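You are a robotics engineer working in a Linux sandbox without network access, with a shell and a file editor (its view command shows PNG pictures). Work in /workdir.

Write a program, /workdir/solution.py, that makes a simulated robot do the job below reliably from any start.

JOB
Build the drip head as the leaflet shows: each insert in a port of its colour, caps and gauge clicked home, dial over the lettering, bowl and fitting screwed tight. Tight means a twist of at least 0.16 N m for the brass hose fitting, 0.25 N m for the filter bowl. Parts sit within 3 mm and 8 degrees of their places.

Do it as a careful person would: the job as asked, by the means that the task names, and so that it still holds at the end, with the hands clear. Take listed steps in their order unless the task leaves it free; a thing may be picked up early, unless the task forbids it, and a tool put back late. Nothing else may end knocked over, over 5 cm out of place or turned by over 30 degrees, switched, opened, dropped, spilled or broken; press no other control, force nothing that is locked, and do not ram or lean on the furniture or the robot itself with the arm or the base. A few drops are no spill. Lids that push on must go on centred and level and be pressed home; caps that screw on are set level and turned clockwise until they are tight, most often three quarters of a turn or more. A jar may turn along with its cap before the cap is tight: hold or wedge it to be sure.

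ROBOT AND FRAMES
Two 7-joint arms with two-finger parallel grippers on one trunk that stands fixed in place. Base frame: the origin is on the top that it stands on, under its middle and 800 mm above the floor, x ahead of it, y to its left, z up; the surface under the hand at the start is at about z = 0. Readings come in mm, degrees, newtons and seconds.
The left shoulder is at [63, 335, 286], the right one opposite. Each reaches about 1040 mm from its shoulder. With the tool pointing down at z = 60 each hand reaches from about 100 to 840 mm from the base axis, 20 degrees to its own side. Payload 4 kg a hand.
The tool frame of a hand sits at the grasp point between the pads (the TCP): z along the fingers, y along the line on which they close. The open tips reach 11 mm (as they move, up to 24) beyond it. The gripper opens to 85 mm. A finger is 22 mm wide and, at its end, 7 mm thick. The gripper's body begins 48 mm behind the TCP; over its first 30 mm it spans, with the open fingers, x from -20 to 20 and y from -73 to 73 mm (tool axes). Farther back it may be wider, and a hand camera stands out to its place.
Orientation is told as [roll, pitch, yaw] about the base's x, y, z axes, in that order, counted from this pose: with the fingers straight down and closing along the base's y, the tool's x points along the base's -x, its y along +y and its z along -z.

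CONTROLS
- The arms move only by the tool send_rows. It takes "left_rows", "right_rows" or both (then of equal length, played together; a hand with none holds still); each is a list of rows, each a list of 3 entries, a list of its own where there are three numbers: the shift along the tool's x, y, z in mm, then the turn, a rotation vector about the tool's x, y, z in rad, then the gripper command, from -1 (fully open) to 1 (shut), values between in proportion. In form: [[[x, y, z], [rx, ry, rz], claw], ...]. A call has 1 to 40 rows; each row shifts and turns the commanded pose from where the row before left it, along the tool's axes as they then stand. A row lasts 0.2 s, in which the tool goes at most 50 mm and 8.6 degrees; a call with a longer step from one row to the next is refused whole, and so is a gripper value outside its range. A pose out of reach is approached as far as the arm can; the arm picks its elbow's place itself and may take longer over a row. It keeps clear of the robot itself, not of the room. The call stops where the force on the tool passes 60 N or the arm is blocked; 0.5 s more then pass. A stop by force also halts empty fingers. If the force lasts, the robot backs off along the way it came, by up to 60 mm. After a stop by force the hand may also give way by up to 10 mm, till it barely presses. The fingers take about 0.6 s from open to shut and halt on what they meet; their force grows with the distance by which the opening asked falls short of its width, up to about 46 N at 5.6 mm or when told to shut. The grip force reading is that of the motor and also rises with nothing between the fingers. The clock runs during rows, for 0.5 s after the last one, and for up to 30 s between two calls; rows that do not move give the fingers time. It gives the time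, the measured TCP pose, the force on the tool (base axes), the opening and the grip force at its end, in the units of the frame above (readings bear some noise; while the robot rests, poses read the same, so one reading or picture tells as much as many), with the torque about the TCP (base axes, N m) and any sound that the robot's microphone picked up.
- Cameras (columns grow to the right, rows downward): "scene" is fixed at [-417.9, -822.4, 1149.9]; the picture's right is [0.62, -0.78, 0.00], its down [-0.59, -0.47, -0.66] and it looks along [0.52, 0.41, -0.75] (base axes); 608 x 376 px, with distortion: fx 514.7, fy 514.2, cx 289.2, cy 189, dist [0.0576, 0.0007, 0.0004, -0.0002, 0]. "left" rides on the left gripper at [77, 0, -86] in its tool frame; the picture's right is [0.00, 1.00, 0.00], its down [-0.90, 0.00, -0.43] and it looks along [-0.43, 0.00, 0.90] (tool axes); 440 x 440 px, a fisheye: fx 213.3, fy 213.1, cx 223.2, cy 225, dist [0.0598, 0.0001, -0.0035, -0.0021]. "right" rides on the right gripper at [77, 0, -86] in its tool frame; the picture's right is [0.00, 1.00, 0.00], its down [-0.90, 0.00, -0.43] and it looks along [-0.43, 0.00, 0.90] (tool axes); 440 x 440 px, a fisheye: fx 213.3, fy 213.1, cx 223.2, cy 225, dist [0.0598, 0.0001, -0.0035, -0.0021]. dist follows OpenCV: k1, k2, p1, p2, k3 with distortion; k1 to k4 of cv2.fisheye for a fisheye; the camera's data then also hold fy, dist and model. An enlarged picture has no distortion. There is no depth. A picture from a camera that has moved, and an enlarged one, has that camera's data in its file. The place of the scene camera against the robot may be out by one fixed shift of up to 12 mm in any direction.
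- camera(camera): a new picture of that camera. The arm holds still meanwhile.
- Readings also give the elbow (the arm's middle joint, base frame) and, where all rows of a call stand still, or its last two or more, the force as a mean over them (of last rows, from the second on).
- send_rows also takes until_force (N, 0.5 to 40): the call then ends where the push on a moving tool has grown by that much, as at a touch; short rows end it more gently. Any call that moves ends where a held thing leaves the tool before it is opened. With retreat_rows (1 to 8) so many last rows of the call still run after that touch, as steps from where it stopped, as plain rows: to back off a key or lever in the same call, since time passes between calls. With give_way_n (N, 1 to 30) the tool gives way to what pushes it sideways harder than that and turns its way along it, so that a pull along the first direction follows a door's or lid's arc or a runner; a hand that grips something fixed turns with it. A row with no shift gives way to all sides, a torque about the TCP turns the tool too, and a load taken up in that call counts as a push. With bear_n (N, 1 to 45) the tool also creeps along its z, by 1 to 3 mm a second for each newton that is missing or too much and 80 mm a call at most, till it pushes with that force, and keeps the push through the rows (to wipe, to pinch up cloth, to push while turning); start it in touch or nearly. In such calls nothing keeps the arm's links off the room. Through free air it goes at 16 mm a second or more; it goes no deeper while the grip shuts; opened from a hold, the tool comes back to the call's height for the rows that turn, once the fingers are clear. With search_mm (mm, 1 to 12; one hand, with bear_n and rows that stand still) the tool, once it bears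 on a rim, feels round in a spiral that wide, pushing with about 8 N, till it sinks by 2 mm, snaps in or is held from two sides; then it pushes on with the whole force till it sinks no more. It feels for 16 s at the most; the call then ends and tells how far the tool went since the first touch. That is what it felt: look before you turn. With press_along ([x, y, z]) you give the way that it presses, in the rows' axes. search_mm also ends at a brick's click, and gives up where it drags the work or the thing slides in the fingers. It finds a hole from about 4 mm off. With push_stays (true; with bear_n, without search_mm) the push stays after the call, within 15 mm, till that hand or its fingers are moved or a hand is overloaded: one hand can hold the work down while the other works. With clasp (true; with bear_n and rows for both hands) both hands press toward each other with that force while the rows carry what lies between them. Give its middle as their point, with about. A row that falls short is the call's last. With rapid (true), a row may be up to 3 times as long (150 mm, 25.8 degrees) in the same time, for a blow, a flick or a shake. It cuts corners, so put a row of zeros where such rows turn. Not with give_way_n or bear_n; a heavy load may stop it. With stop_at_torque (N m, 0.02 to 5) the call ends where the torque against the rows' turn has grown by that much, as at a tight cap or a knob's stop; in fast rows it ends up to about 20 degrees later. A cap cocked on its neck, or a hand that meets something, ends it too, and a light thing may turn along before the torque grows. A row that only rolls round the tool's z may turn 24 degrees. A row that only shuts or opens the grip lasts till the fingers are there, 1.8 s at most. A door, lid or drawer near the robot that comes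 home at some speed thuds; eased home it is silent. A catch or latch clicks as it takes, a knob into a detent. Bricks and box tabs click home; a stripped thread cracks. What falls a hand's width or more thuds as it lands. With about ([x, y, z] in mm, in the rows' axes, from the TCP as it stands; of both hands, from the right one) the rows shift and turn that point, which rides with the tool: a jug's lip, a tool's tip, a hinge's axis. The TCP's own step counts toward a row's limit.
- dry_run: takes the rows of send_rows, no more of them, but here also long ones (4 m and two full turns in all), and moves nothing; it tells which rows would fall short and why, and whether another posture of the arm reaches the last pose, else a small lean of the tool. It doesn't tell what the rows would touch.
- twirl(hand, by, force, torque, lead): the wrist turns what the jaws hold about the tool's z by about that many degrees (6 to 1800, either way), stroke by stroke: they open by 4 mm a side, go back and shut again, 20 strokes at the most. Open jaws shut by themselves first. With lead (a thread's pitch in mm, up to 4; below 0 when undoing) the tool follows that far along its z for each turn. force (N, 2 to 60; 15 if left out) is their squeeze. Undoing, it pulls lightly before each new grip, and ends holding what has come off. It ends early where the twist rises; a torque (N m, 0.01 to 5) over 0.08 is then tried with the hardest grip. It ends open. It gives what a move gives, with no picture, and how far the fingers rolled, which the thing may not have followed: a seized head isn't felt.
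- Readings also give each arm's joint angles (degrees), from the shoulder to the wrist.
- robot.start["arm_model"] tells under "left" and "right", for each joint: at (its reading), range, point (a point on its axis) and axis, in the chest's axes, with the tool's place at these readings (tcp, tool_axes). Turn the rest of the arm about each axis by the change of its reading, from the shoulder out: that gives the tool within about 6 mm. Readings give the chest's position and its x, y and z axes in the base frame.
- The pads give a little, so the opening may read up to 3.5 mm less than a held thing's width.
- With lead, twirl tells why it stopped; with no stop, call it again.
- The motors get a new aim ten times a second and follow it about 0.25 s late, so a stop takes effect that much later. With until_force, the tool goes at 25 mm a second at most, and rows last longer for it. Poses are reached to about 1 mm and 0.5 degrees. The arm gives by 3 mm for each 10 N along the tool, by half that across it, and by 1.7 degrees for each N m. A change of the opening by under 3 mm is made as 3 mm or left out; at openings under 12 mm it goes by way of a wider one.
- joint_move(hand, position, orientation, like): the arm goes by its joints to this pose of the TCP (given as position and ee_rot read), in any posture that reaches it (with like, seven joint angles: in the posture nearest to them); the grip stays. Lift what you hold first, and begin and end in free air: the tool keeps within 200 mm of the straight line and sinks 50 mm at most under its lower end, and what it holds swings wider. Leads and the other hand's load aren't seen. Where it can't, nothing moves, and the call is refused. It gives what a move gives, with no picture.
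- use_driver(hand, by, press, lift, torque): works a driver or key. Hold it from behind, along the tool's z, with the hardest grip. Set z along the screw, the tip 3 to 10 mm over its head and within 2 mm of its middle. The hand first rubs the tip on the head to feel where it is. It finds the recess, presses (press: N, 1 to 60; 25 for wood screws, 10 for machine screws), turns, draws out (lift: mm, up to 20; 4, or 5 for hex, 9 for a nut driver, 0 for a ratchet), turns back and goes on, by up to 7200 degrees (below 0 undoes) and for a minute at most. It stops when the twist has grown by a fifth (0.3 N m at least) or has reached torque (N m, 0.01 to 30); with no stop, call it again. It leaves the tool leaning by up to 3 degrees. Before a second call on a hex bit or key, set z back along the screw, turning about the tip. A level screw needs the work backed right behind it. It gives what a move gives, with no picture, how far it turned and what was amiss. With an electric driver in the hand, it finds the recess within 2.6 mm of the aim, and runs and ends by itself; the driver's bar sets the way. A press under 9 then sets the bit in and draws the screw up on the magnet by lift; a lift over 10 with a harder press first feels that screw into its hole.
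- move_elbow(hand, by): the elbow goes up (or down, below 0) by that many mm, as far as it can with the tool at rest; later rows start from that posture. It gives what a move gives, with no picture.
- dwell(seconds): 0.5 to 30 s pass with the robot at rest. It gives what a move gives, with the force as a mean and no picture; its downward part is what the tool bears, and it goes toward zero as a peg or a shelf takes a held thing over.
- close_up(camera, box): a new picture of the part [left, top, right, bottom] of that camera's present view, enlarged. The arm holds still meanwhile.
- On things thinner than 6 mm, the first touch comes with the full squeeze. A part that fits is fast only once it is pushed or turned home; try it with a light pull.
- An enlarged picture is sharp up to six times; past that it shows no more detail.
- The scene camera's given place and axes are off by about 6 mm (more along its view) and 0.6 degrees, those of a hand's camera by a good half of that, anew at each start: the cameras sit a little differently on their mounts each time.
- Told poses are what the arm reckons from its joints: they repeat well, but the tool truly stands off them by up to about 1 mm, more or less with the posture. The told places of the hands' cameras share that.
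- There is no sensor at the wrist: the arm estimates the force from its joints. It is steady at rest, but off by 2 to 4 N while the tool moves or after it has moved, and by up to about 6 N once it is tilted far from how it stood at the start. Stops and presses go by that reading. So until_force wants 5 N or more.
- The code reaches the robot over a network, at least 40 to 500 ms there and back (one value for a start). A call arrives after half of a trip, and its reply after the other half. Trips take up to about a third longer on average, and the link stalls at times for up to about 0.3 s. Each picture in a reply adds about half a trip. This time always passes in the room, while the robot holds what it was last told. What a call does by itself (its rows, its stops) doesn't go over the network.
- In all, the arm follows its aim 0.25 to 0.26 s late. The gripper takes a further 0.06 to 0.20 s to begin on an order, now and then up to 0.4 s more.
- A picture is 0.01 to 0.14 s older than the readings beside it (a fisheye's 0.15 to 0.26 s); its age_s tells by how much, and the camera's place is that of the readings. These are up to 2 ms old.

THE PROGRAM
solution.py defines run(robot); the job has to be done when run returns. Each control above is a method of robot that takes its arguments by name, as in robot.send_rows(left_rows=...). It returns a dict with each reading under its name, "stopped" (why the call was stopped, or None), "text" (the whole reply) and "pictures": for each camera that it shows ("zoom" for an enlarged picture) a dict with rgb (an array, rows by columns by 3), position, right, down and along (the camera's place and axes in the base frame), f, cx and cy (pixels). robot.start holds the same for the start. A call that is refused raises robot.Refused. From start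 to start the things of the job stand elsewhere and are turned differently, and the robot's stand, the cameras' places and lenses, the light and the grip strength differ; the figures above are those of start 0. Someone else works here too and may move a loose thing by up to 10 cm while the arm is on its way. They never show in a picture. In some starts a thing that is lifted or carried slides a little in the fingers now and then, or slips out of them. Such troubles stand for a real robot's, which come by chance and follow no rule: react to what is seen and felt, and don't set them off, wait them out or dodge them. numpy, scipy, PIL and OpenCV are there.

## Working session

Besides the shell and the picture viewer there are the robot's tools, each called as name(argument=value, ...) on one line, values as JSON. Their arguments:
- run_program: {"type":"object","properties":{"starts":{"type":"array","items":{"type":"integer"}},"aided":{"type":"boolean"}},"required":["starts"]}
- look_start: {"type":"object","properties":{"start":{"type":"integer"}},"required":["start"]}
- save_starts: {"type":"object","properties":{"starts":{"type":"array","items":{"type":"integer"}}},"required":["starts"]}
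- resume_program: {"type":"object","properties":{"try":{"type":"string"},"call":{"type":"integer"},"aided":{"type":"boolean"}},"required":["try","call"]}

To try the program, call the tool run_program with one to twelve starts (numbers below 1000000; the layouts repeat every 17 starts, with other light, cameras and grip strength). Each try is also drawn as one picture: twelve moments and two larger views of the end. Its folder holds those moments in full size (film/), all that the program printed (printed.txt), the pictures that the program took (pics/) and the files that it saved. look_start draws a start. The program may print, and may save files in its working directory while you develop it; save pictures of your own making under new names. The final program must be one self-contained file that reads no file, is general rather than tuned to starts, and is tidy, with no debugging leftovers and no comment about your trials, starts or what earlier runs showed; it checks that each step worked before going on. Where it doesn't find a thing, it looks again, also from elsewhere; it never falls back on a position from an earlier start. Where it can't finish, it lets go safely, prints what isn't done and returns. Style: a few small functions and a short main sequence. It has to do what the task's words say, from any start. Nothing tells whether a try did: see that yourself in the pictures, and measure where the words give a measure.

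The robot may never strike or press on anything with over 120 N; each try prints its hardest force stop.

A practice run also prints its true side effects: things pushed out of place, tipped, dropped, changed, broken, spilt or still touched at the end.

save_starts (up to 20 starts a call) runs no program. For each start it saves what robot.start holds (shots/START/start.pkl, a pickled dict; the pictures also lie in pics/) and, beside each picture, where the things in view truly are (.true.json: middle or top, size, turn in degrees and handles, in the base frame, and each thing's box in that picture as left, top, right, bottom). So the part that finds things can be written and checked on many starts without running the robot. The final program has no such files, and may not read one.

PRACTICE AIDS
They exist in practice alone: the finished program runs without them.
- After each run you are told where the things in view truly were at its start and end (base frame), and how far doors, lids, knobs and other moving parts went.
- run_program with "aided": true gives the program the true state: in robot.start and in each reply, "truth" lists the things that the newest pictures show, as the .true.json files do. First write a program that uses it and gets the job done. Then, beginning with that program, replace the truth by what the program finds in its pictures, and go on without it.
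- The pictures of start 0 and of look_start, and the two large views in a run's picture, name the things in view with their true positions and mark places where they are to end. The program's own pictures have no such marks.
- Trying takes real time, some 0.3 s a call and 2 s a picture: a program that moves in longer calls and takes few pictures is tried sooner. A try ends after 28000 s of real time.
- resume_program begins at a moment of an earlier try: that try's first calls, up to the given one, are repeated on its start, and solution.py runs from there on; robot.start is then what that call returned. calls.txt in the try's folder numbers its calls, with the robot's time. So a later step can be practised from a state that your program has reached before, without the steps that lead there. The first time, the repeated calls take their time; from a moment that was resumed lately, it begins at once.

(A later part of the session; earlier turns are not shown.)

```bash
cd /workdir; cat src/10_base.py src/30_arm.py
```

```text
"""Builds the drip head of the leaflet with two arms and their hand cameras.

Lengths are in mm and angles in degrees. A pose is a 4x4 matrix in the base frame. A part's
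own frame has its origin in the middle of its foot and z along its axis.
"""
import contextlib
import functools
import itertools

import cv2
import numpy as np
from numpy.linalg import inv, norm
from scipy import ndimage, optimize
from scipy.spatial.transform import Rotation

X, Y, Z = np.eye(3)
FLAT = X + Y


class Trouble(Exception):
    """A step did not work out."""


# ---------------------------------------------------------------- geometry

def unit(v):
    return v / np.maximum(norm(v, axis=-1, keepdims=True), 1e-9)


def pose(place=(0, 0, 0), axes=np.eye(3)):
    T = np.eye(4)
    T[:3, :3], T[:3, 3] = axes, place
    return T


def turn(axis, degrees=1.0):
    return pose(axes=Rotation.from_rotvec(np.multiply(axis, degrees), degrees=True).as_matrix())


def rotvec(T):
    return Rotation.from_matrix(T[:3, :3]).as_rotvec(degrees=True)


def raised(T, height):
    return pose(height * Z) @ T


def pivoted(T, frame, axis, angles):
    """The pose T, turned by each of the angles about an axis of another frame."""
    return [frame @ turn(axis, a) @ inv(frame) @ T for a in angles]


def carry(T, points):
    """Points moved by one pose, or by each of a stack of poses."""
    return np.asarray(points, float) @ np.swapaxes(T[..., :3, :3], -1, -2) + T[..., None, :3, 3]


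def angle(a, b):
    return np.degrees(np.arccos(np.clip(np.sum(unit(a) * unit(b), axis=-1), -1, 1)))


def compass(direction):
    """The angle of a direction about z, counted from x."""
    return np.degrees(np.arctan2(direction[..., 1], direction[..., 0]))


def swing(a, b):
    """The shortest turn that takes direction a to direction b."""
    return turn(unit(np.cross(a, b)), angle(a, b))


def lattice(xs, ys, zs):
    return np.array(list(itertools.product(xs, ys, zs)), float)


def patch(reach, step):
    """A level square of points round the origin."""
    line = np.arange(-reach, reach + step / 2, step)
    return lattice(line, line, [0])


def rectangle(x, y, heights):
    """The corners of a rectangle of those half sizes round the z axis, at each of the heights."""
    return lattice((-x, x), (-y, y), heights)


def rod(start, end, radius):
    """A solid cylinder: its pose, radius and half length."""
    start, end = np.array(start, float), np.array(end, float)
    way = end - start
    return (pose((start + end) / 2) @ swing(Z, way if way[2] >= 0 else -way),
            np.array([radius, norm(way) / 2]))


def box(low, high):
    """A solid box: its pose and half sizes."""
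    return pose(np.add(low, high) / 2), np.subtract(high, low) / 2


def placed(T, solids):
    return [(T @ frame, half) for frame, half in solids]


def distance(points, solids):
    """The signed distance from each point to the nearest of the solids."""
    flat = points.reshape(-1, 3).T
    nearest = np.full(flat.shape[1], 1e3)
    for frame, half in solids:
        local = frame[:3, :3].T @ flat - (frame[:3, 3] @ frame[:3, :3])[:, None]
        if len(half) == 2:
            local = np.array([np.sqrt(local[0] ** 2 + local[1] ** 2), local[2]])
        over = np.abs(local) - half[:, None]
        gaps = np.sqrt((np.maximum(over, 0) ** 2).sum(0)) + np.minimum(over.max(0), 0)
        nearest = np.minimum(nearest, gaps)
    return nearest.reshape(points.shape[:-1])


def nearby(solids, points, margin):
    return [solid for solid in solids if distance(points, [solid]).min() < margin]
# ---------------------------------------------------------------- the robot

DOWN = turn(Y, 180)
SHOULDERS = {"left": np.array([60., 330., 286.]), "right": np.array([60., -330., 286.])}
UPPER_ARM, FOREARM, WRIST_TO_TCP = 421, 314, 310
EASY_POSTURE = [-60, 13, 0, 85, 0, 82, -30]
FULL_OPENING = 85.0
SIGHT = np.array([-0.61, 0, 0.79])  # from the hand's camera to a held part, in the tool's axes
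TRUNK = [rod((0, 0, 0), (0, 0, 100), 49), box((-85, -35, 85), (70, 35, 115)),
         rod((-10, 0, 100), (-190, 0, 800), 32)]
TRUNK += [rod(s * FLAT, s + (0, 0, 50), 49) for s in SHOULDERS.values()]
TRUNK += [rod(s - (0, 0, 60), s + (0, 0, 50), 66) for s in SHOULDERS.values()]


def tip_reach(opening):
    """How far the finger tips stand out beyond the TCP."""
    return np.sqrt(57.15 ** 2 - (opening / 2 - 5.5) ** 2) - 33.15


def finger_points(opening):
    """Points on the two fingers, in the tool's frame."""
    inner, tip = opening / 2, tip_reach(opening)
    one = np.vstack([lattice(np.linspace(-11, 11, 5), (inner, inner + 7), [tip]),
                     lattice((-11, 0, 11), (inner, inner + 7), tip - np.array([9, 18, 28, 37])),
                     lattice((-8, 8), [inner + 13], tip - np.array([7, 17, 27, 37]))])
    return np.vstack([one, one * (1, -1, 1)])


def finger_solids(opening):
    """The fingers, their links and the palm as boxes that hide what is behind them."""
    inner, tip = opening / 2, tip_reach(opening)
    one = [box((-11.5, inner - 0.3, tip - 38), (11.5, inner + 8, tip + 0.5)),
           box((-9, inner, tip - 38), (9, inner + 14, tip - 5)),
           box((-18, inner - 2, tip - 100), (18, inner + 33, tip - 37))]
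    return one + placed(turn(Z, 180), one) + [box((-21, -42, -100), (21, 42, -47))]


def body_points(opening):
    """Points on the rest of the hand, its camera and the wrist, in the tool's frame."""
    inner, tip = opening / 2, tip_reach(opening)
    knuckle, hinge = np.array([inner + 32, tip - 45]), np.array([62 + inner / 4, tip - 95])
    link = [(x, side * y, z) for y, z in np.linspace(knuckle, hinge, 5)
            for x in (-17, 0, 17) for side in (-1, 1)]
    ring = np.radians(np.arange(0, 360, 30))
    profile = (38, 100), (38, 130), (39, 165), (39, 200), (42, 240), (55, 280), (58, 325)
    wrist = [(r * np.cos(a), r * np.sin(a), -z) for a in ring for r, z in profile]
    return np.vstack([link, wrist,
                      lattice((-14, 14), (-inner - 16, -inner, inner, inner + 16), [tip - 42]),
                      lattice((-20, 20), (-28, -10, 10, 28), (-48, -65, -82)),
                      lattice([63], (-13, 0, 13), [-93]), lattice([85], (-13, 0, 13), [-83]),
                      lattice([98], (-13, 0, 13), [-106]),
                      lattice((-54, -32), (-16, 0, 16), (-83, -119)),
                      lattice((50, 77), (-45, -22, 0, 22, 45), (-130, -168))])


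def clearance(tools, points, solids):
    """For each tool pose, the least gap between points on the hand and the solids."""
    points = carry(tools, points)
    return distance(points, nearby(solids, points.reshape(-1, 3)[::13], 50)).min(-1)


def forearm(side, tools, swivel=0):
    """For each tool pose, the wrist and the elbow, which is up or swung aside by the swivel."""
    shoulder, wrist = SHOULDERS[side], tools[..., :3, 3] - WRIST_TO_TCP * tools[..., :3, 2]
    out, span = unit(wrist - shoulder), norm(wrist - shoulder, axis=-1, keepdims=True)
    middle = (span ** 2 + UPPER_ARM ** 2 - FOREARM ** 2) / (2 * span)
    rise = np.sqrt(np.maximum(UPPER_ARM ** 2 - middle ** 2, 0))
    aside = unit(np.cross(out, Z))
    up = unit(np.cross(aside, out) + np.tan(np.radians(swivel)) * aside)
    return wrist, shoulder + middle * out + rise * up


def forearm_gap(side, tools, solids, swivels=(-35, 0, 35)):
    """For each tool pose, the least gap between the forearm and the solids."""
    points = np.vstack([np.linspace(*forearm(side, tools, swivel), 7) for swivel in swivels])
    return distance(points, nearby(solids, points[:3], 150)).min(0) - 50


def strain(side, tools):
    """For each tool pose, how near the arm comes to its limits: 0 at ease, 1 at a limit."""
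    wrist, elbow = forearm(side, tools)
    out = wrist - SHOULDERS[side]
    span, behind = norm(out, axis=-1), -out[..., 0] / 60 - 0.5
    roll = angle(tools[..., :3, 1], np.cross(out, Z))
    return np.max([(300 - span) / 50, (span - 660) / 66, behind, (roll - 145) / 30,
                   (angle(wrist - elbow, tools[..., :3, 2]) - 85) / 27, 0 * span], axis=0)


def tilt_and_yaw(tool):
    """The inverse of `tool_pose`."""
    tilt = swing(-Z, tool[:3, 2])
    return rotvec(tilt), rotvec(tilt.T @ pose(axes=tool[:3, :3]) @ DOWN)[2]


def tool_pose(place, yaw=0.0, tilt=(0, 0, 0)):
    """The tool pointing down, turned by the yaw and then tilted by a rotation vector."""
    return pose(place) @ turn(tilt) @ turn(Z, yaw) @ DOWN


def camera_pose(picture):
    u, _, v = np.linalg.svd(np.column_stack([picture[axis] for axis in ("right", "down", "along")]))
    return pose(picture["position"], u @ v)


class Hand:
    """One arm: its commanded pose, its last readings and its camera's correction."""

    def __init__(self, robot, side):
        self.robot, self.side = robot, side
        self.asked = FULL_OPENING
        self.mount = np.eye(4)
        self.load = np.zeros((0, 3))
        self.failures = []
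        self.bearing = self.clicked = False
        self.aim = np.eye(4)
        self.note(robot.start)
        self.lens = robot.start["pictures"][side]
        self.camera = inv(self.pose) @ camera_pose(self.lens)

    def note(self, reply, touching=False):
        """Takes in a reply; the aim follows the arm where the two have parted."""
        self.reply = reply
        self.clicked |= "snap" in reply.get("heard", "")
        angles = Rotation.from_euler("xyz", self.read("ee_rot"), degrees=True)
        self.pose = pose(self.read("position"), angles.as_matrix()) @ DOWN
        off = inv(self.aim) @ self.pose
        parted = norm(off[:3, 3]) > 2.0 or norm(rotvec(off)) > 1.2
        if reply["stopped"] or (parted and not touching):
            self.aim = self.pose
        return reply

    def read(self, name):
        return np.array(self.reply[f"{self.side}_{name}"], float)

    def rows(self, path, step, step_turn=8.0, step_down=16.0):
        """The rows that lead from the present aim through the poses."""
        rows, now = [], self.aim
        for goal in path:
            leg = inv(now) @ goal
            spin = rotvec(leg)
            count = 1 + int(max(norm(leg[:3, 3]) / step, norm(spin) / step_turn,
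                                (now - goal)[2, 3] / step_down))
            for k in range(count):
                shift = turn(spin, k / count)[:3, :3].T @ leg[:3, 3] / count
                rows.append([shift.tolist(), np.radians(spin / count).tolist(),
                             1 - 2 * self.asked / FULL_OPENING])
            now = goal
        return rows

    def send(self, path, step=40.0, touching=False, **options):
        """Moves through the poses; tells why the move stopped early, if it did."""
        rows, self.aim = self.rows(path, step), path[-1]
        for first in range(0, len(rows), 40):
            reply = self.robot.send_rows(**{f"{self.side}_rows": rows[first:first + 40]}, **options)
            if reply["stopped"]:
                break
        return self.note(reply, touching)["stopped"]

    def move(self, *path, step=40.0):
        """Moves through free air."""
        stopped = self.send(path + path[-1:], step)
        if stopped and "left the tool" in stopped and not len(self.load):
            stopped = self.send(path + path[-1:], step)
        if stopped:
            raise Trouble(f"the {self.side} arm was stopped: {stopped}")

    def settle(self, goal):
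        """Moves to a pose and makes up for what the arm lags behind its aim."""
        self.move(goal, step=15)
        for _ in range(2):
            miss = goal[:3, 3] - self.pose[:3, 3]
            if norm(miss[:2]) > 0.4:
                self.move(pose(miss) @ self.aim)

    def feel(self, shift, force=7):
        """Moves slowly until it touches something; tells whether it did."""
        stopped = self.send([pose(shift) @ self.aim] * 2, step=4, until_force=force)
        if stopped and "left the tool" in stopped and len(self.load):
            raise Trouble(f"the part slipped out of the {self.side} hand")
        return bool(stopped)

    def grip(self, opening):
        """Drives the fingers to an opening; tells the one at which they stop."""
        self.asked = float(np.clip(opening, 0, FULL_OPENING))
        self.send([self.aim], touching=True)
        return self.read("opening")

    def reaches(self, path):
        rows = self.rows(path, 4000, 170, 4000)
        return "fall short" not in self.robot.dry_run(**{f"{self.side}_rows": rows})["text"]

    def look(self, points):
        """An enlarged picture that takes in the points."""
        local = carry(inv(self.pose @ self.camera @ self.mount), points)
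        bent = np.radians(angle(local, Z))[:, None]
        bent *= 1 + self.lens["dist"][0] * bent ** 2
        pixels = self.lens["f"] * bent * unit(local[:, :2]) + (self.lens["cx"], self.lens["cy"])
        size = len(self.lens["rgb"])
        half = np.clip(np.ptp(pixels, axis=0).max() / 2, size / 12, size / 3)
        middle = np.clip((pixels.min(0) + pixels.max(0)) / 2, half, size - half)
        bounds = np.concatenate([middle - half, middle + half]).round().astype(int)
        reply = self.robot.close_up(camera=self.side, box=bounds.tolist())
        return View(reply["pictures"]["zoom"], self)

    @property
    def twisted(self):
        """Whether the arm has drifted into a posture that leaves its joints little room."""
        return (abs(self.read("joint angles")[[0, 2, 4]]) > (135, 95, 125)).any()

    def raise_elbow(self):
        """Brings the elbow back up if the arm has let it sink."""
        sunk = forearm(self.side, self.pose)[1][2] - self.read("elbow")[2]
        if sunk > 25:
            with contextlib.suppress(self.robot.Refused):
                self.note(self.robot.move_elbow(hand=self.side, by=sunk))

    def unwind(self, place, yaw):
        """Goes by the joints to a pose in free air, in the arm's easy posture."""
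        for _ in range(6):
            with contextlib.suppress(self.robot.Refused):
                self.note(self.robot.joint_move(hand=self.side, position=place,
                                                orientation=[0, 0, yaw], like=EASY_POSTURE))
                self.aim = self.pose
                return

    def solids(self):
        """The arm as an obstacle to the other one."""
        tip, elbow = self.pose[:3, 3], self.read("elbow")
        wrist = tip - WRIST_TO_TCP * self.pose[:3, 2]
        return [rod(SHOULDERS[self.side], elbow, 55), rod(elbow, wrist, 55), rod(wrist, tip, 90)]

    def crossings(self, start, goal, height, bulge):
        """Ways between two poses at a height, round the shoulder; the least wound one first."""
        shoulder = SHOULDERS[self.side]
        ends = np.array([start[:3, 3], goal[:3, 3]]) - shoulder
        radius, bearing = np.hypot(*ends.T[:2]), compass(ends)
        (tilt0, yaw0), (tilt1, yaw1) = tilt_and_yaw(start), tilt_and_yaw(goal)
        sense = 1 if self.side == "left" else -1
        wound = sense * self.read("joint angles")[[4, 6]].sum() + bearing[1] - bearing[0]
        spin = (yaw1 - yaw0 + 180) % 360 - 180
        for spin in sorted((spin, spin - 360, spin + 360), key=lambda s: abs(wound - s))[:2]:
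            path = []
            for t in np.linspace(0, 1, 9):
                place = (1 - t) * ends[0] + t * ends[1] + bulge * np.sin(np.pi * t) * X
                place[:2] *= max(1, min(*radius, 260) / np.hypot(*place[:2]))
                place += shoulder
                place[2] = max(place[2], height)
                path.append(tool_pose(place, yaw0 + t * spin, (1 - t) * tilt0 + t * tilt1))
            yield [start, *path, goal]

    def gaps(self, path, solids):
        """For each leg of a path, the least gap between the arm, with its load, and the solids."""
        tools = np.array([pose((1 - t) * a[:3, 3] + t * b[:3, 3], b[:3, :3])
                          for a, b in zip(path, path[1:]) for t in np.arange(1, 7) / 6])
        points = np.vstack([finger_points(self.asked)[::4], body_points(self.asked), self.load])
        gaps = np.minimum(clearance(tools, points, solids), forearm_gap(self.side, tools, solids))
        return gaps.reshape(-1, 6).min(1)

    def outlet(self, tool, solids):
        """The tool pose or, under an overhang, one beside it from which the hand can rise."""
        def keeps_off(aside, group, room):
            path = [tool, tool, aside, raised(aside, rise / 2), raised(aside, rise)]
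            now, *later = self.gaps(path, group)
            return min(later) > min(now, room) - 1

        rise, shifts = max(290 - tool[2, 3], 0), patch(120, 30)
        asides = np.array([pose(shift) @ tool for shift in shifts])
        costs = norm(shifts, axis=1) * (1 + 2 * strain(self.side, asides) ** 4)
        for (wide, room), aside in itertools.product([(30, 10), (4, 4)], asides[np.argsort(costs)]):
            if keeps_off(aside, TRUNK, wide) and keeps_off(aside, solids, room):
                return aside
        return tool

    def travel(self, goal, solids, then=()):
        """Goes over the solids to a pose, if those in `then` are in reach from there.

        Roomy ways are preferred to tight ones, and low ones to high ones. Tells whether it arrived.
        """
        self.raise_elbow()
        first, last = self.outlet(self.aim, solids), self.outlet(goal, solids)
        start = min(self.gaps([first, first], solids).min(), 2) - 2
        heights = np.unique(np.maximum(min(self.aim[2, 3], goal[2, 3]), (0, 150, 200, 260, 340)))
        rooms = (12, np.inf), (5, 12)
        for (least, most), height, bulge in itertools.product(rooms, heights, (0, 70)):
            for path in self.crossings(first, last, height, bulge):
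                up, *across, down, aside = self.gaps(path + [goal], solids)
                across.extend(forearm_gap(self.side, np.array(path[2:-1]), solids, (-65, 65)))
                if (up > start and least < min(across) <= most and min(down, aside) > 0
                        and self.reaches([*path, goal, *then])):
                    self.follow([*path, goal])
                    return np.allclose(self.aim, goal, atol=(0.04, 0.04, 0.04, 5))
        return False

    def follow(self, path):
        """Moves along a way; the elbow is raised at its end, and before the wrist goes low."""
        low = forearm(self.side, path[-1])[0][2] < 330
        for stretch in (path[:-2], path[-2:]) if low else [path]:
            self.move(*stretch)
            self.raise_elbow()

    def wariness(self, tools):
        """For each tool pose, how much it is like those in which the hand has had trouble."""
        apart = norm(tools[:, None] - np.reshape(self.failures, (-1, 4, 4)), axis=2)
        alike = apart < (0.6, 0.6, 0.4, 40)
        return (alike[..., 3] + 3 * alike.all(-1)).sum(1)
```

```bash
cd /workdir; cat src/20_outline.py src/40_sight.py src/50_world.py
```

```text
# ---------------------------------------------------------------- shapes and their outlines

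def turned(profile, rings=(), frame=np.eye(4)):
    """A turned piece: its pose, its profile of (radius, z) from the foot up, and further rings."""
    return frame, profile, rings


def circle(radius, z, spacing):
    a = np.linspace(0, 2 * np.pi, max(int(2 * np.pi * radius / spacing), 4), endpoint=False)
    out = np.stack([np.cos(a), np.sin(a), 0 * a], -1)
    return np.array([radius * out + z * Z, np.cross(Z, out)])


def contour(profile, rings, eye, spacing):
    """Points and tangents on a turned piece's silhouette, sharp creases and further rings."""
    closed = np.array([(0, profile[0][1]), *profile, (0, profile[-1][1])])
    faces = unit(np.diff(closed, axis=0))[:, ::-1] * (1, -1)
    lines = [circle(r, z, spacing) for r, z in rings]
    for (r, z), below, above in zip(profile, faces, faces[1:]):
        ring = circle(r, z, spacing)
        sight = np.stack([ring[0, :, :2] @ eye[:2] / r - r, eye[2] - ring[0, :, 2]], -1)
        fronts = (sight @ below > 0).astype(int) + (sight @ above > 0)
        lines.append(ring[:, (fronts == 1) | (fronts == 2) & (r > 9 and below @ above < 0.5)])
    for (r0, z0), (r1, z1) in zip(profile, profile[1:]):
        length = np.hypot(r1 - r0, z1 - z0)
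        if z1 > z0 and length > 4:
            lean = (r0 + (r1 - r0) / (z1 - z0) * (eye[2] - z0)) / max(np.hypot(*eye[:2]), 1e-6)
            t = np.linspace(0.1, 0.9, int(length / spacing) + 2)[:, None]
            for side in (-1, 1) if abs(lean) < 1 else ():
                a = np.arctan2(eye[1], eye[0]) + side * np.arccos(lean)
                out = np.array([np.cos(a), np.sin(a), 0])
                start, end = r0 * out + z0 * Z, r1 * out + z1 * Z
                lines.append([start + t * (end - start), unit(end - start) + 0 * t])
    return np.concatenate(lines, axis=1)


def hidden(points, eye, solids, steps=np.geomspace(1, 300, 40)):
    """For each point, whether one of the solids lies between it and the eye."""
    way = eye - points
    steps = np.minimum(np.array(steps)[:, None], norm(way, axis=-1) - 30)
    rays = points + steps[..., None] * unit(way)
    if len(solids) > 8 and len(points):
        solids = nearby(solids, rays.mean(1), norm(points - points.mean(0), axis=1).max())
    return distance(rays, solids).min(0) < -0.2


class Shape:
    """A thing made of turned pieces."""

    def __init__(self, *pieces):
        self.pieces = pieces
        self.solids = [(frame @ pose((z0 + z1) / 2 * Z), np.array([min(r0, r1), (z1 - z0) / 2]))
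                       for frame, profile, _ in pieces
                       for (r0, z0), (r1, z1) in zip(profile, profile[1:]) if z1 > z0]

    def outline(self, eye, spacing):
        """The points and tangents of the edges that an eye sees; all in the shape's own frame."""
        lines = []
        for frame, profile, rings in self.pieces:
            points, tangents = contour(profile, rings, carry(inv(frame), [eye])[0], spacing)
            lines.append([carry(frame, points), tangents @ frame[:3, :3].T])
        lines = np.concatenate(lines, axis=1)
        return lines[:, ~hidden(lines[0], eye, self.solids, (1, 2, 4, 8, 14, 22, 32, 45))]


# ---------------------------------------------------------------- seeing

GREY, BLACK = "grey", "black"


def sample(image, pixels):
    """The values of a picture at the pixels, in any number."""
    count = pixels.size // 2
    rows = np.resize(np.float32(pixels), (count // 256 + 1, 256, 2))
    values = cv2.remap(image, rows, None, cv2.INTER_LINEAR, borderMode=cv2.BORDER_REPLICATE)
    return np.float32(values).reshape(rows.size // 2, -1)[:count].reshape(*pixels.shape[:-1], -1)


class View:
    """An enlarged picture of a hand's camera."""

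    def __init__(self, picture, hand):
        self.hand, self.told = hand, camera_pose(picture)
        self.focal, self.centre = picture["f"], np.array([picture["cx"], picture["cy"]])
        self.size = np.array(picture["rgb"].shape[1::-1])
        self.soft = cv2.GaussianBlur(np.uint8(picture["rgb"]), (0, 0), 1.5)
        window = int(45 * self.scale(self.target(20)))
        self.light = ndimage.maximum_filter(self.soft.max(-1), window).clip(1)
        self.tone = np.sqrt(np.float32(picture["rgb"]) + 4)
        self.fingers = placed(hand.pose, finger_solids(hand.read("opening")))

    @property
    def camera(self):
        return self.told @ self.hand.mount

    @property
    def eye(self):
        return self.camera[:3, 3]

    def rays(self, vectors):
        lens = np.array([[self.focal, 0, self.centre[0]], [0, self.focal, self.centre[1]], Z])
        return vectors @ (self.camera[:3, :3] @ lens.T)

    def pixels(self, points):
        rays = self.rays(points - self.eye)
        return rays[..., :2] / np.maximum(rays[..., 2:], 1)

    def shows(self, points, margin=0):
        pixels = self.pixels(points)
        return ((pixels > margin) & (pixels < self.size - 1 - margin)).all(-1)

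    def target(self, height):
        """The point at that height in the middle of the picture."""
        ray = self.camera[:3, :3] @ [*((self.size / 2 - self.centre) / self.focal), 1]
        return self.eye + ray * (height - self.camera[2, 3]) / ray[2]

    def scale(self, point):
        """Pixels to the millimetre at that point."""
        return self.focal / max((point - self.eye) @ self.camera[:3, 2], 1)

    @functools.lru_cache(32)
    def field(self, blur):
        """The direction of the edges as a doubled angle; its length is 1 on a clear edge."""
        tone = cv2.GaussianBlur(self.tone, (0, 0), blur)
        dx = cv2.Sobel(tone, -1, 1, 0, ksize=1, scale=blur / 2)
        dy = cv2.Sobel(tone, -1, 0, 1, ksize=1, scale=blur / 2)
        xx, xy, yy = (np.einsum("ijk,ijk->ij", a, b) for a, b in ((dx, dx), (dx, dy), (dy, dy)))
        energy = np.maximum(xx + yy, 0.35 * cv2.GaussianBlur(xx + yy, (0, 0), 1.5 * blur)) + 0.01
        return np.dstack([(xx - yy) / energy, 2 * xy / energy])

    def tint(self, points, colour):
        """How like a colour the picture is at the points, from 0 to 1."""
        pixels = self.pixels(points)
        rgb = sample(self.soft, pixels)
        saturation = np.ptp(rgb, axis=-1) / (rgb.max(-1) + 12)
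        if colour in (GREY, BLACK):
            dark = np.clip((0.9 - rgb.max(-1) / sample(self.light, pixels)[..., 0]) / 0.2, 0, 1)
            return np.clip((0.3 - saturation) / 0.12, 0, 1) * (dark if colour == BLACK else 1)
        hue = cv2.cvtColor(rgb.reshape(1, -1, 3), cv2.COLOR_RGB2HSV)[0, :, 0]
        off = np.abs((hue.reshape(saturation.shape) - colour[0] + 180) % 360 - 180)
        return np.clip((26 - off) / 12, 0, 1) * np.clip(2 * saturation / colour[1] - 1, 0, 1)

    def stripes(self, arcs):
        """How finely striped the picture is along some arcs that run side by side."""
        tone = sample(self.tone, self.pixels(arcs)).mean((0, 2))
        return np.abs(tone - ndimage.median_filter(tone, 9)).mean()

    def trace(self, shape, T, spacing, screens=None):
        """A shape's outline in this view: points in space and their normals in the picture."""
        inverse = inv(T)
        points, tangents = shape.outline(carry(inverse, [self.eye])[0], spacing)
        points, tangents = carry(T, points), tangents @ T[:3, :3].T
        if screens is not None:
            seen = self.shows(points, 3) & ~hidden(points, self.eye, self.fingers + screens)
            points, tangents = points[seen], tangents[seen]
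        along = unit(self.pixels(points + 0.1 * tangents) - self.pixels(points))
        return points, along[:, ::-1] * (1, -1)

    def agreement(self, points, normals, blur, shifts=np.zeros((1, 3))):
        """How well edges in the picture follow an outline under each of the shifts."""
        if len(points) < 10:
            return np.zeros(len(shifts))
        nx, ny = normals.T
        doubled = np.stack([nx * nx - ny * ny, 2 * nx * ny], -1)
        doubled = np.float32(doubled - doubled.mean(0)).ravel()
        u, v, w = (np.float32(self.rays(points - self.eye)).T[:, None]
                   + np.float32(self.rays(shifts)).T[..., None])
        field = self.field(max(1, round(2 * blur * self.scale(points[0])) / 2))
        found = cv2.remap(field, u / w, v / w, cv2.INTER_LINEAR)
        return found.reshape(len(shifts), -1) @ doubled / max(doubled @ doubled, 0.7 * len(points))

    def edges(self, pixels, normals, reach):
        """How far along its normal each pixel is from the likeliest edge, and how sure that is."""
        steps = np.arange(-reach - 1.5, reach + 1.6, 0.5)
        tone = sample(cv2.GaussianBlur(self.tone, (0, 0), 1.0),
                      pixels[:, None] + steps[:, None] * normals[:, None])
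        slope = norm(tone[:, 2:] - tone[:, :-2], axis=-1)
        before, here, after, steps = slope[:, :-2], slope[:, 1:-1], slope[:, 2:], steps[2:-2]
        peaks = here * (here >= np.maximum(before, after))
        best = np.arange(len(pixels)), (np.sqrt(peaks) * np.exp(-(steps / reach) ** 2)).argmax(1)
        bend = np.maximum(2 * here[best] - before[best] - after[best], 1e-6)
        offsets = steps[best[1]] + 0.25 * np.clip((after[best] - before[best]) / bend, -1, 1)
        return offsets, np.clip((peaks[best] - 0.05) / 0.2, 0, 1)


def nudge(frame, change):
    """A small shift and turn, told in the axes of `frame`."""
    return frame @ pose(change[:3]) @ turn(change[3:]) @ inv(frame)


def refine(shape, T, views, frame, spread, screens=(), reaches=(3, 2, 1.2, 0.8, 0.6)):
    """Fits a pose to the edges; `spread` is how far it may shift and turn in `frame`."""
    change, prior = np.zeros(6), 1 / np.square(spread)
    for reach in reaches:
        now = nudge(frame, change)
        slopes, gaps, weights = [np.zeros((0, 6))], [[]], [[]]
        for view in views:
            points, normals = view.trace(shape, now @ T, 1.5, list(screens))
            if len(points) > 5:
                pixels, scale = view.pixels(points), view.scale(points[0])
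                offsets, sure = view.edges(pixels, normals, max(reach * scale, 2))
                steps = np.array([nudge(frame, change + 0.01 * e) for e in np.eye(6)])
                moved = view.pixels(carry(steps @ inv(now), points)) - pixels
                slopes.append((moved * normals).sum(-1).T / 0.01 / scale)
                gaps.append(offsets / scale)
                weights.append(sure * min(scale / 3, 1) ** 2)
        slopes, gaps, weights = map(np.concatenate, (slopes, gaps, weights))
        step = np.zeros(6)
        for _ in range(6):
            trust = 4 * weights / (1 + ((gaps - slopes @ step) / (0.35 * reach)) ** 2)
            step = np.linalg.solve(slopes.T * trust @ slopes + np.diag(prior),
                                   slopes.T @ (trust * gaps) - prior * change)
        change += step
    return nudge(frame, change) @ T


def match(shape, T, view, screens=()):
    """How well a view bears out a pose: near 1 at best, near 0 if there is nothing."""
    return view.agreement(*view.trace(shape, T, 1.5, list(screens)), 0.4)[0]


def sweep(shape, T, shifts, view, blur, screens=None):
    """The agreement of a view with a pose under each of many small shifts."""
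    return view.agreement(*view.trace(shape, T, 2.5 * blur, screens), blur, shifts)


def shifted(shape, tries, views, shifts, screens=(), blur=0.8):
    """The best of some poses, each under all of the shifts."""
    scores = np.array([sum(sweep(shape, T, shifts, view, blur, list(screens)) for view in views)
                       for T in tries])
    which, where = np.unravel_index(scores.argmax(), scores.shape)
    return pose(shifts[where]) @ tries[which]


# ---------------------------------------------------------------- the kit and the bench

HUES = {"red": 2, "green": 127, "blue": 221}


class Kind:
    """A sort of part. A colour is a hue and a saturation; `middle` is the height of the middle.

    Its colour shows at its `marks`. Each of its `bars` (a pose, a half length and a width) is a
    line across which it can be gripped, and its `ends` are the ways up in which it fits its seat.
    """

    def __init__(self, name, count, colour, middle, *pieces):
        self.name, self.count, self.colour, self.middle = name, count, colour, middle
        self.shape = Shape(*pieces)
        self.height = max(carry(frame, [z * Z + r * X for r, z in profile])[:, 2].max()
                          for frame, profile, _ in pieces)
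        frame, profile, _ = pieces[0]
        self.radius = max(r for r, _ in profile)
        self.step = 1 + self.radius / 7
        across, along = 0.4 * self.radius, 0.4 * min(middle, self.height - middle)
        self.marks = rectangle(across, across, (middle - along, middle + along))
        low, *_, high = [z for r, z in profile if r > 0.85 * self.radius]
        self.bars = [(frame @ pose((low + high) / 2 * Z), (high - low) / 2, 2 * self.radius)]
        self.ends = [np.eye(4)]
        if len(pieces) == 1:
            endwise = pose(self.height / 2 * Z) @ turn(Y, 90) @ turn(Z, 90)
            self.bars.append((endwise, max(profile[-1][0], 3), self.height))
            if profile[0][0] == profile[-1][0]:
                self.ends.append(pose(self.height * Z) @ turn(Y, 180))

    def lying(self, heading):
        """On its side with its middle over the origin and its top toward the heading."""
        lift = 10 if self is GAUGE else self.radius
        return turn(Z, heading + 180) @ pose(lift * Z) @ turn(Y, -90) @ pose(-self.middle * Z)

    def rests(self):
        """The ways in which it can be at rest, as far as its outline tells them apart."""
        standing = range(0, 180, 10) if self is GAUGE else [0]
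        lying = range(0, 360 // len(self.ends), 15)
        on_rim = pose(22 * Z) @ turn(Y, -70) @ turn(Z, 90) @ pose(-self.middle * Z)
        groups = [[turn(Z, heading) for heading in standing],
                  [self.lying(heading) for heading in lying],
                  [turn(Z, heading) @ on_rim for heading in lying]]
        return groups[:{SEAL: 1, GAUGE: 3}.get(self, 2)]


SEAL = Kind("seal", 1, (17, 0.45), 3, turned([(27, 0), (27, 6)], [(20.3, 6)]))
SEAL.marks = np.array([turn(Z, a)[:3, 0] * 23.6 + 6 * Z for a in range(0, 360, 45)])
STRAINER = Kind("strainer", 1, GREY, 14, turned([(6.8, 0), (8, 1.2), (8, 26.8), (6.8, 28)]))
STRAINER.step = 1.5
SCREEN = Kind("screen", 1, GREY, 25, turned([(13.45, 0), (13.45, 50)], [(10, 0), (10, 50)]))
FITTING = Kind("fitting", 1, (43, 0.5), 16, turned(
    [(16.7, 0), (16.7, 32), (8, 32), (8, 41.8), (6.3, 44), (8, 46.7), (8, 56.3), (6.8, 58)]))
BOWL = Kind("bowl", 1, (183, 0.25), 37, turned(
    [(26.6, 0), (26.6, 66), (26, 71), (19, 74.3), (10, 76.5), (2, 77.2)], [(21.5, 0), (26, 71)]))
INSERTS = {name: Kind(f"{name} insert", 2, (hue, 0.22), 14,
                      turned([(6.1, 0), (7, 0.9), (7, 27.1), (6.1, 28)]))
           for name, hue in HUES.items()}
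CAP = Kind("cap", 6, BLACK, 16.5, turned(
    [(14, 0), (14, 30.9), (12, 33), (2.4, 33), (2.4, 39.6), (3.3, 39.6), (2, 47)]))
GAUGE = Kind("gauge", 1, GREY, 48,
             turned([(20, -10), (22, -8), (22, 10)], frame=pose(48 * Z) @ turn(Y, -90)),
             turned([(4.9, 0), (4.9, 15), (7.5, 15), (7.5, 27)]))
GAUGE.bars += [(pose(19 * Z), 6, 15), (pose(48 * Z) @ turn(Z, 90), 12, 20)]
STEMS = {FITTING: (38, 56, FITTING.colour), GAUGE: (4, 22, FITTING.colour), CAP: (38, 44, BLACK)}

# The manifold's frame has its origin on the table under the gauge's socket and y toward the inlet.
DECK = 49.0
PORTS = lattice((-25, 25), (-147.5, -97.5, -47.5), [0])
SOCKET, BOSS, INLET = lattice([0], (0, 76.3, 146.3), [0])
PORT = [(10.6, DECK), (10.6, 63.2)], [(8.15, 63.2), (14.5, DECK), (18.6, DECK)]
MANIFOLD = Shape(
    *[turned(*PORT, pose(port)) for port in PORTS],
    turned([(9.9, DECK), (9.9, 65.4)], [(6.1, 65.4)], pose(SOCKET)),
    turned([(19.5, DECK), (19.5, 65.7), (18, 67.6), (8.85, 67.6), (8.85, 84.4)], (), pose(BOSS)),
    turned([(11.5, DECK), (11.5, 63.5)], [(9.3, 63.5)], pose(INLET)))

# What parts can rest on, and what stands about, in the manifold's frame.
TABLE = box((-520, -590, -100), (700, 1200, 0))
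BOARD = box((-112.5, -351, 0), (108.5, 356, 13))
BLOCK = box((-48, -173, 0), (48, 173, DECK))
RAILS = box((-15, 273, 0), (15, 336, 21))
HOLDER = rod((64.5, 226, 0), (64.5, 226, 30), 15)
LEANING = [(pose((x, 0, 0)) @ turn(Y, 27) @ frame, half) for x, (frame, half) in (
    (129, box((0, -325, -10), (150, 116, 310))),
    (119, box((0, 130, -10), (200, 400, 420))), (104, box((0, 130, 35), (200, 400, 420))),
    (93, box((0, 352, -10), (100, 520, 220))), (86, box((0, 352, 35), (100, 520, 220))))]
WATERING_CAN = [rod((325, -378, 30), (128, -402, 274), 30), box((300, -470, 0), (600, -300, 300)),
                rod((160, -398, 230), (300, -385, 260), 15)]
TOOLS = [rod((22, 578, 0), (22, 578, 60), 46), box((-102, 497, 0), (-68, 600, 35)),
         box((-130, 570, 0), (-40, 790, 45))]
BEHIND = [rod((135, 642, 0), (135, 642, 200), 75), box((190, 500, 0), (600, 900, 200)),
          box((260, -300, 0), (600, 500, 350))]
SCENERY = LEANING + WATERING_CAN + TOOLS + BEHIND

# The spray bottle beyond the end of the board; in its own frame the nozzle points along -y.
SPRAYER = [rod((0, -17, 0), (0, -17, 105), 26), rod((0, 17, 0), (0, 17, 105), 26),
           rod((0, 0, 0), (0, 0, 135), 26), rod((0, 0, 0), (0, 0, 190), 18),
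           box((-14, -59, 185), (14, 41, 224)), box((-9, -47, 145), (9, -28, 190))]


def ground(points, floors):
    """The points, put down on the highest of the floors beneath them."""
    points = points * FLAT
    for frame, half in floors:
        top = frame[2, 3] + half[2]
        over = distance(points * FLAT + (top - 0.01) * Z, [(frame, half)]) < 0
        points[over, 2] = np.maximum(points[over, 2], top)
    return points


class Part:
    """A part, where it is, how sure that is, and where it has been put down so far."""

    def __init__(self, kind, T, score=1.0):
        self.kind, self.pose, self.score = kind, T, score
        self.stops = []

    @property
    def centre(self):
        return carry(self.pose, [self.kind.middle * Z])[0]

    @property
    def stands(self):
        return self.pose[2, 2] > 0.8

    @property
    def solids(self):
        return placed(self.pose, self.kind.shape.solids)

    def corners(self, margin):
        """The corners of a box round it."""
        side = self.kind.radius + margin
        return carry(self.pose, rectangle(side, side, (0, self.kind.height)))

    def overlaps(self, other):
        return min(distance(carry(a.pose, a.kind.marks), b.solids).min()
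                   for a, b in ((self, other), (other, self))) < 0.5
```

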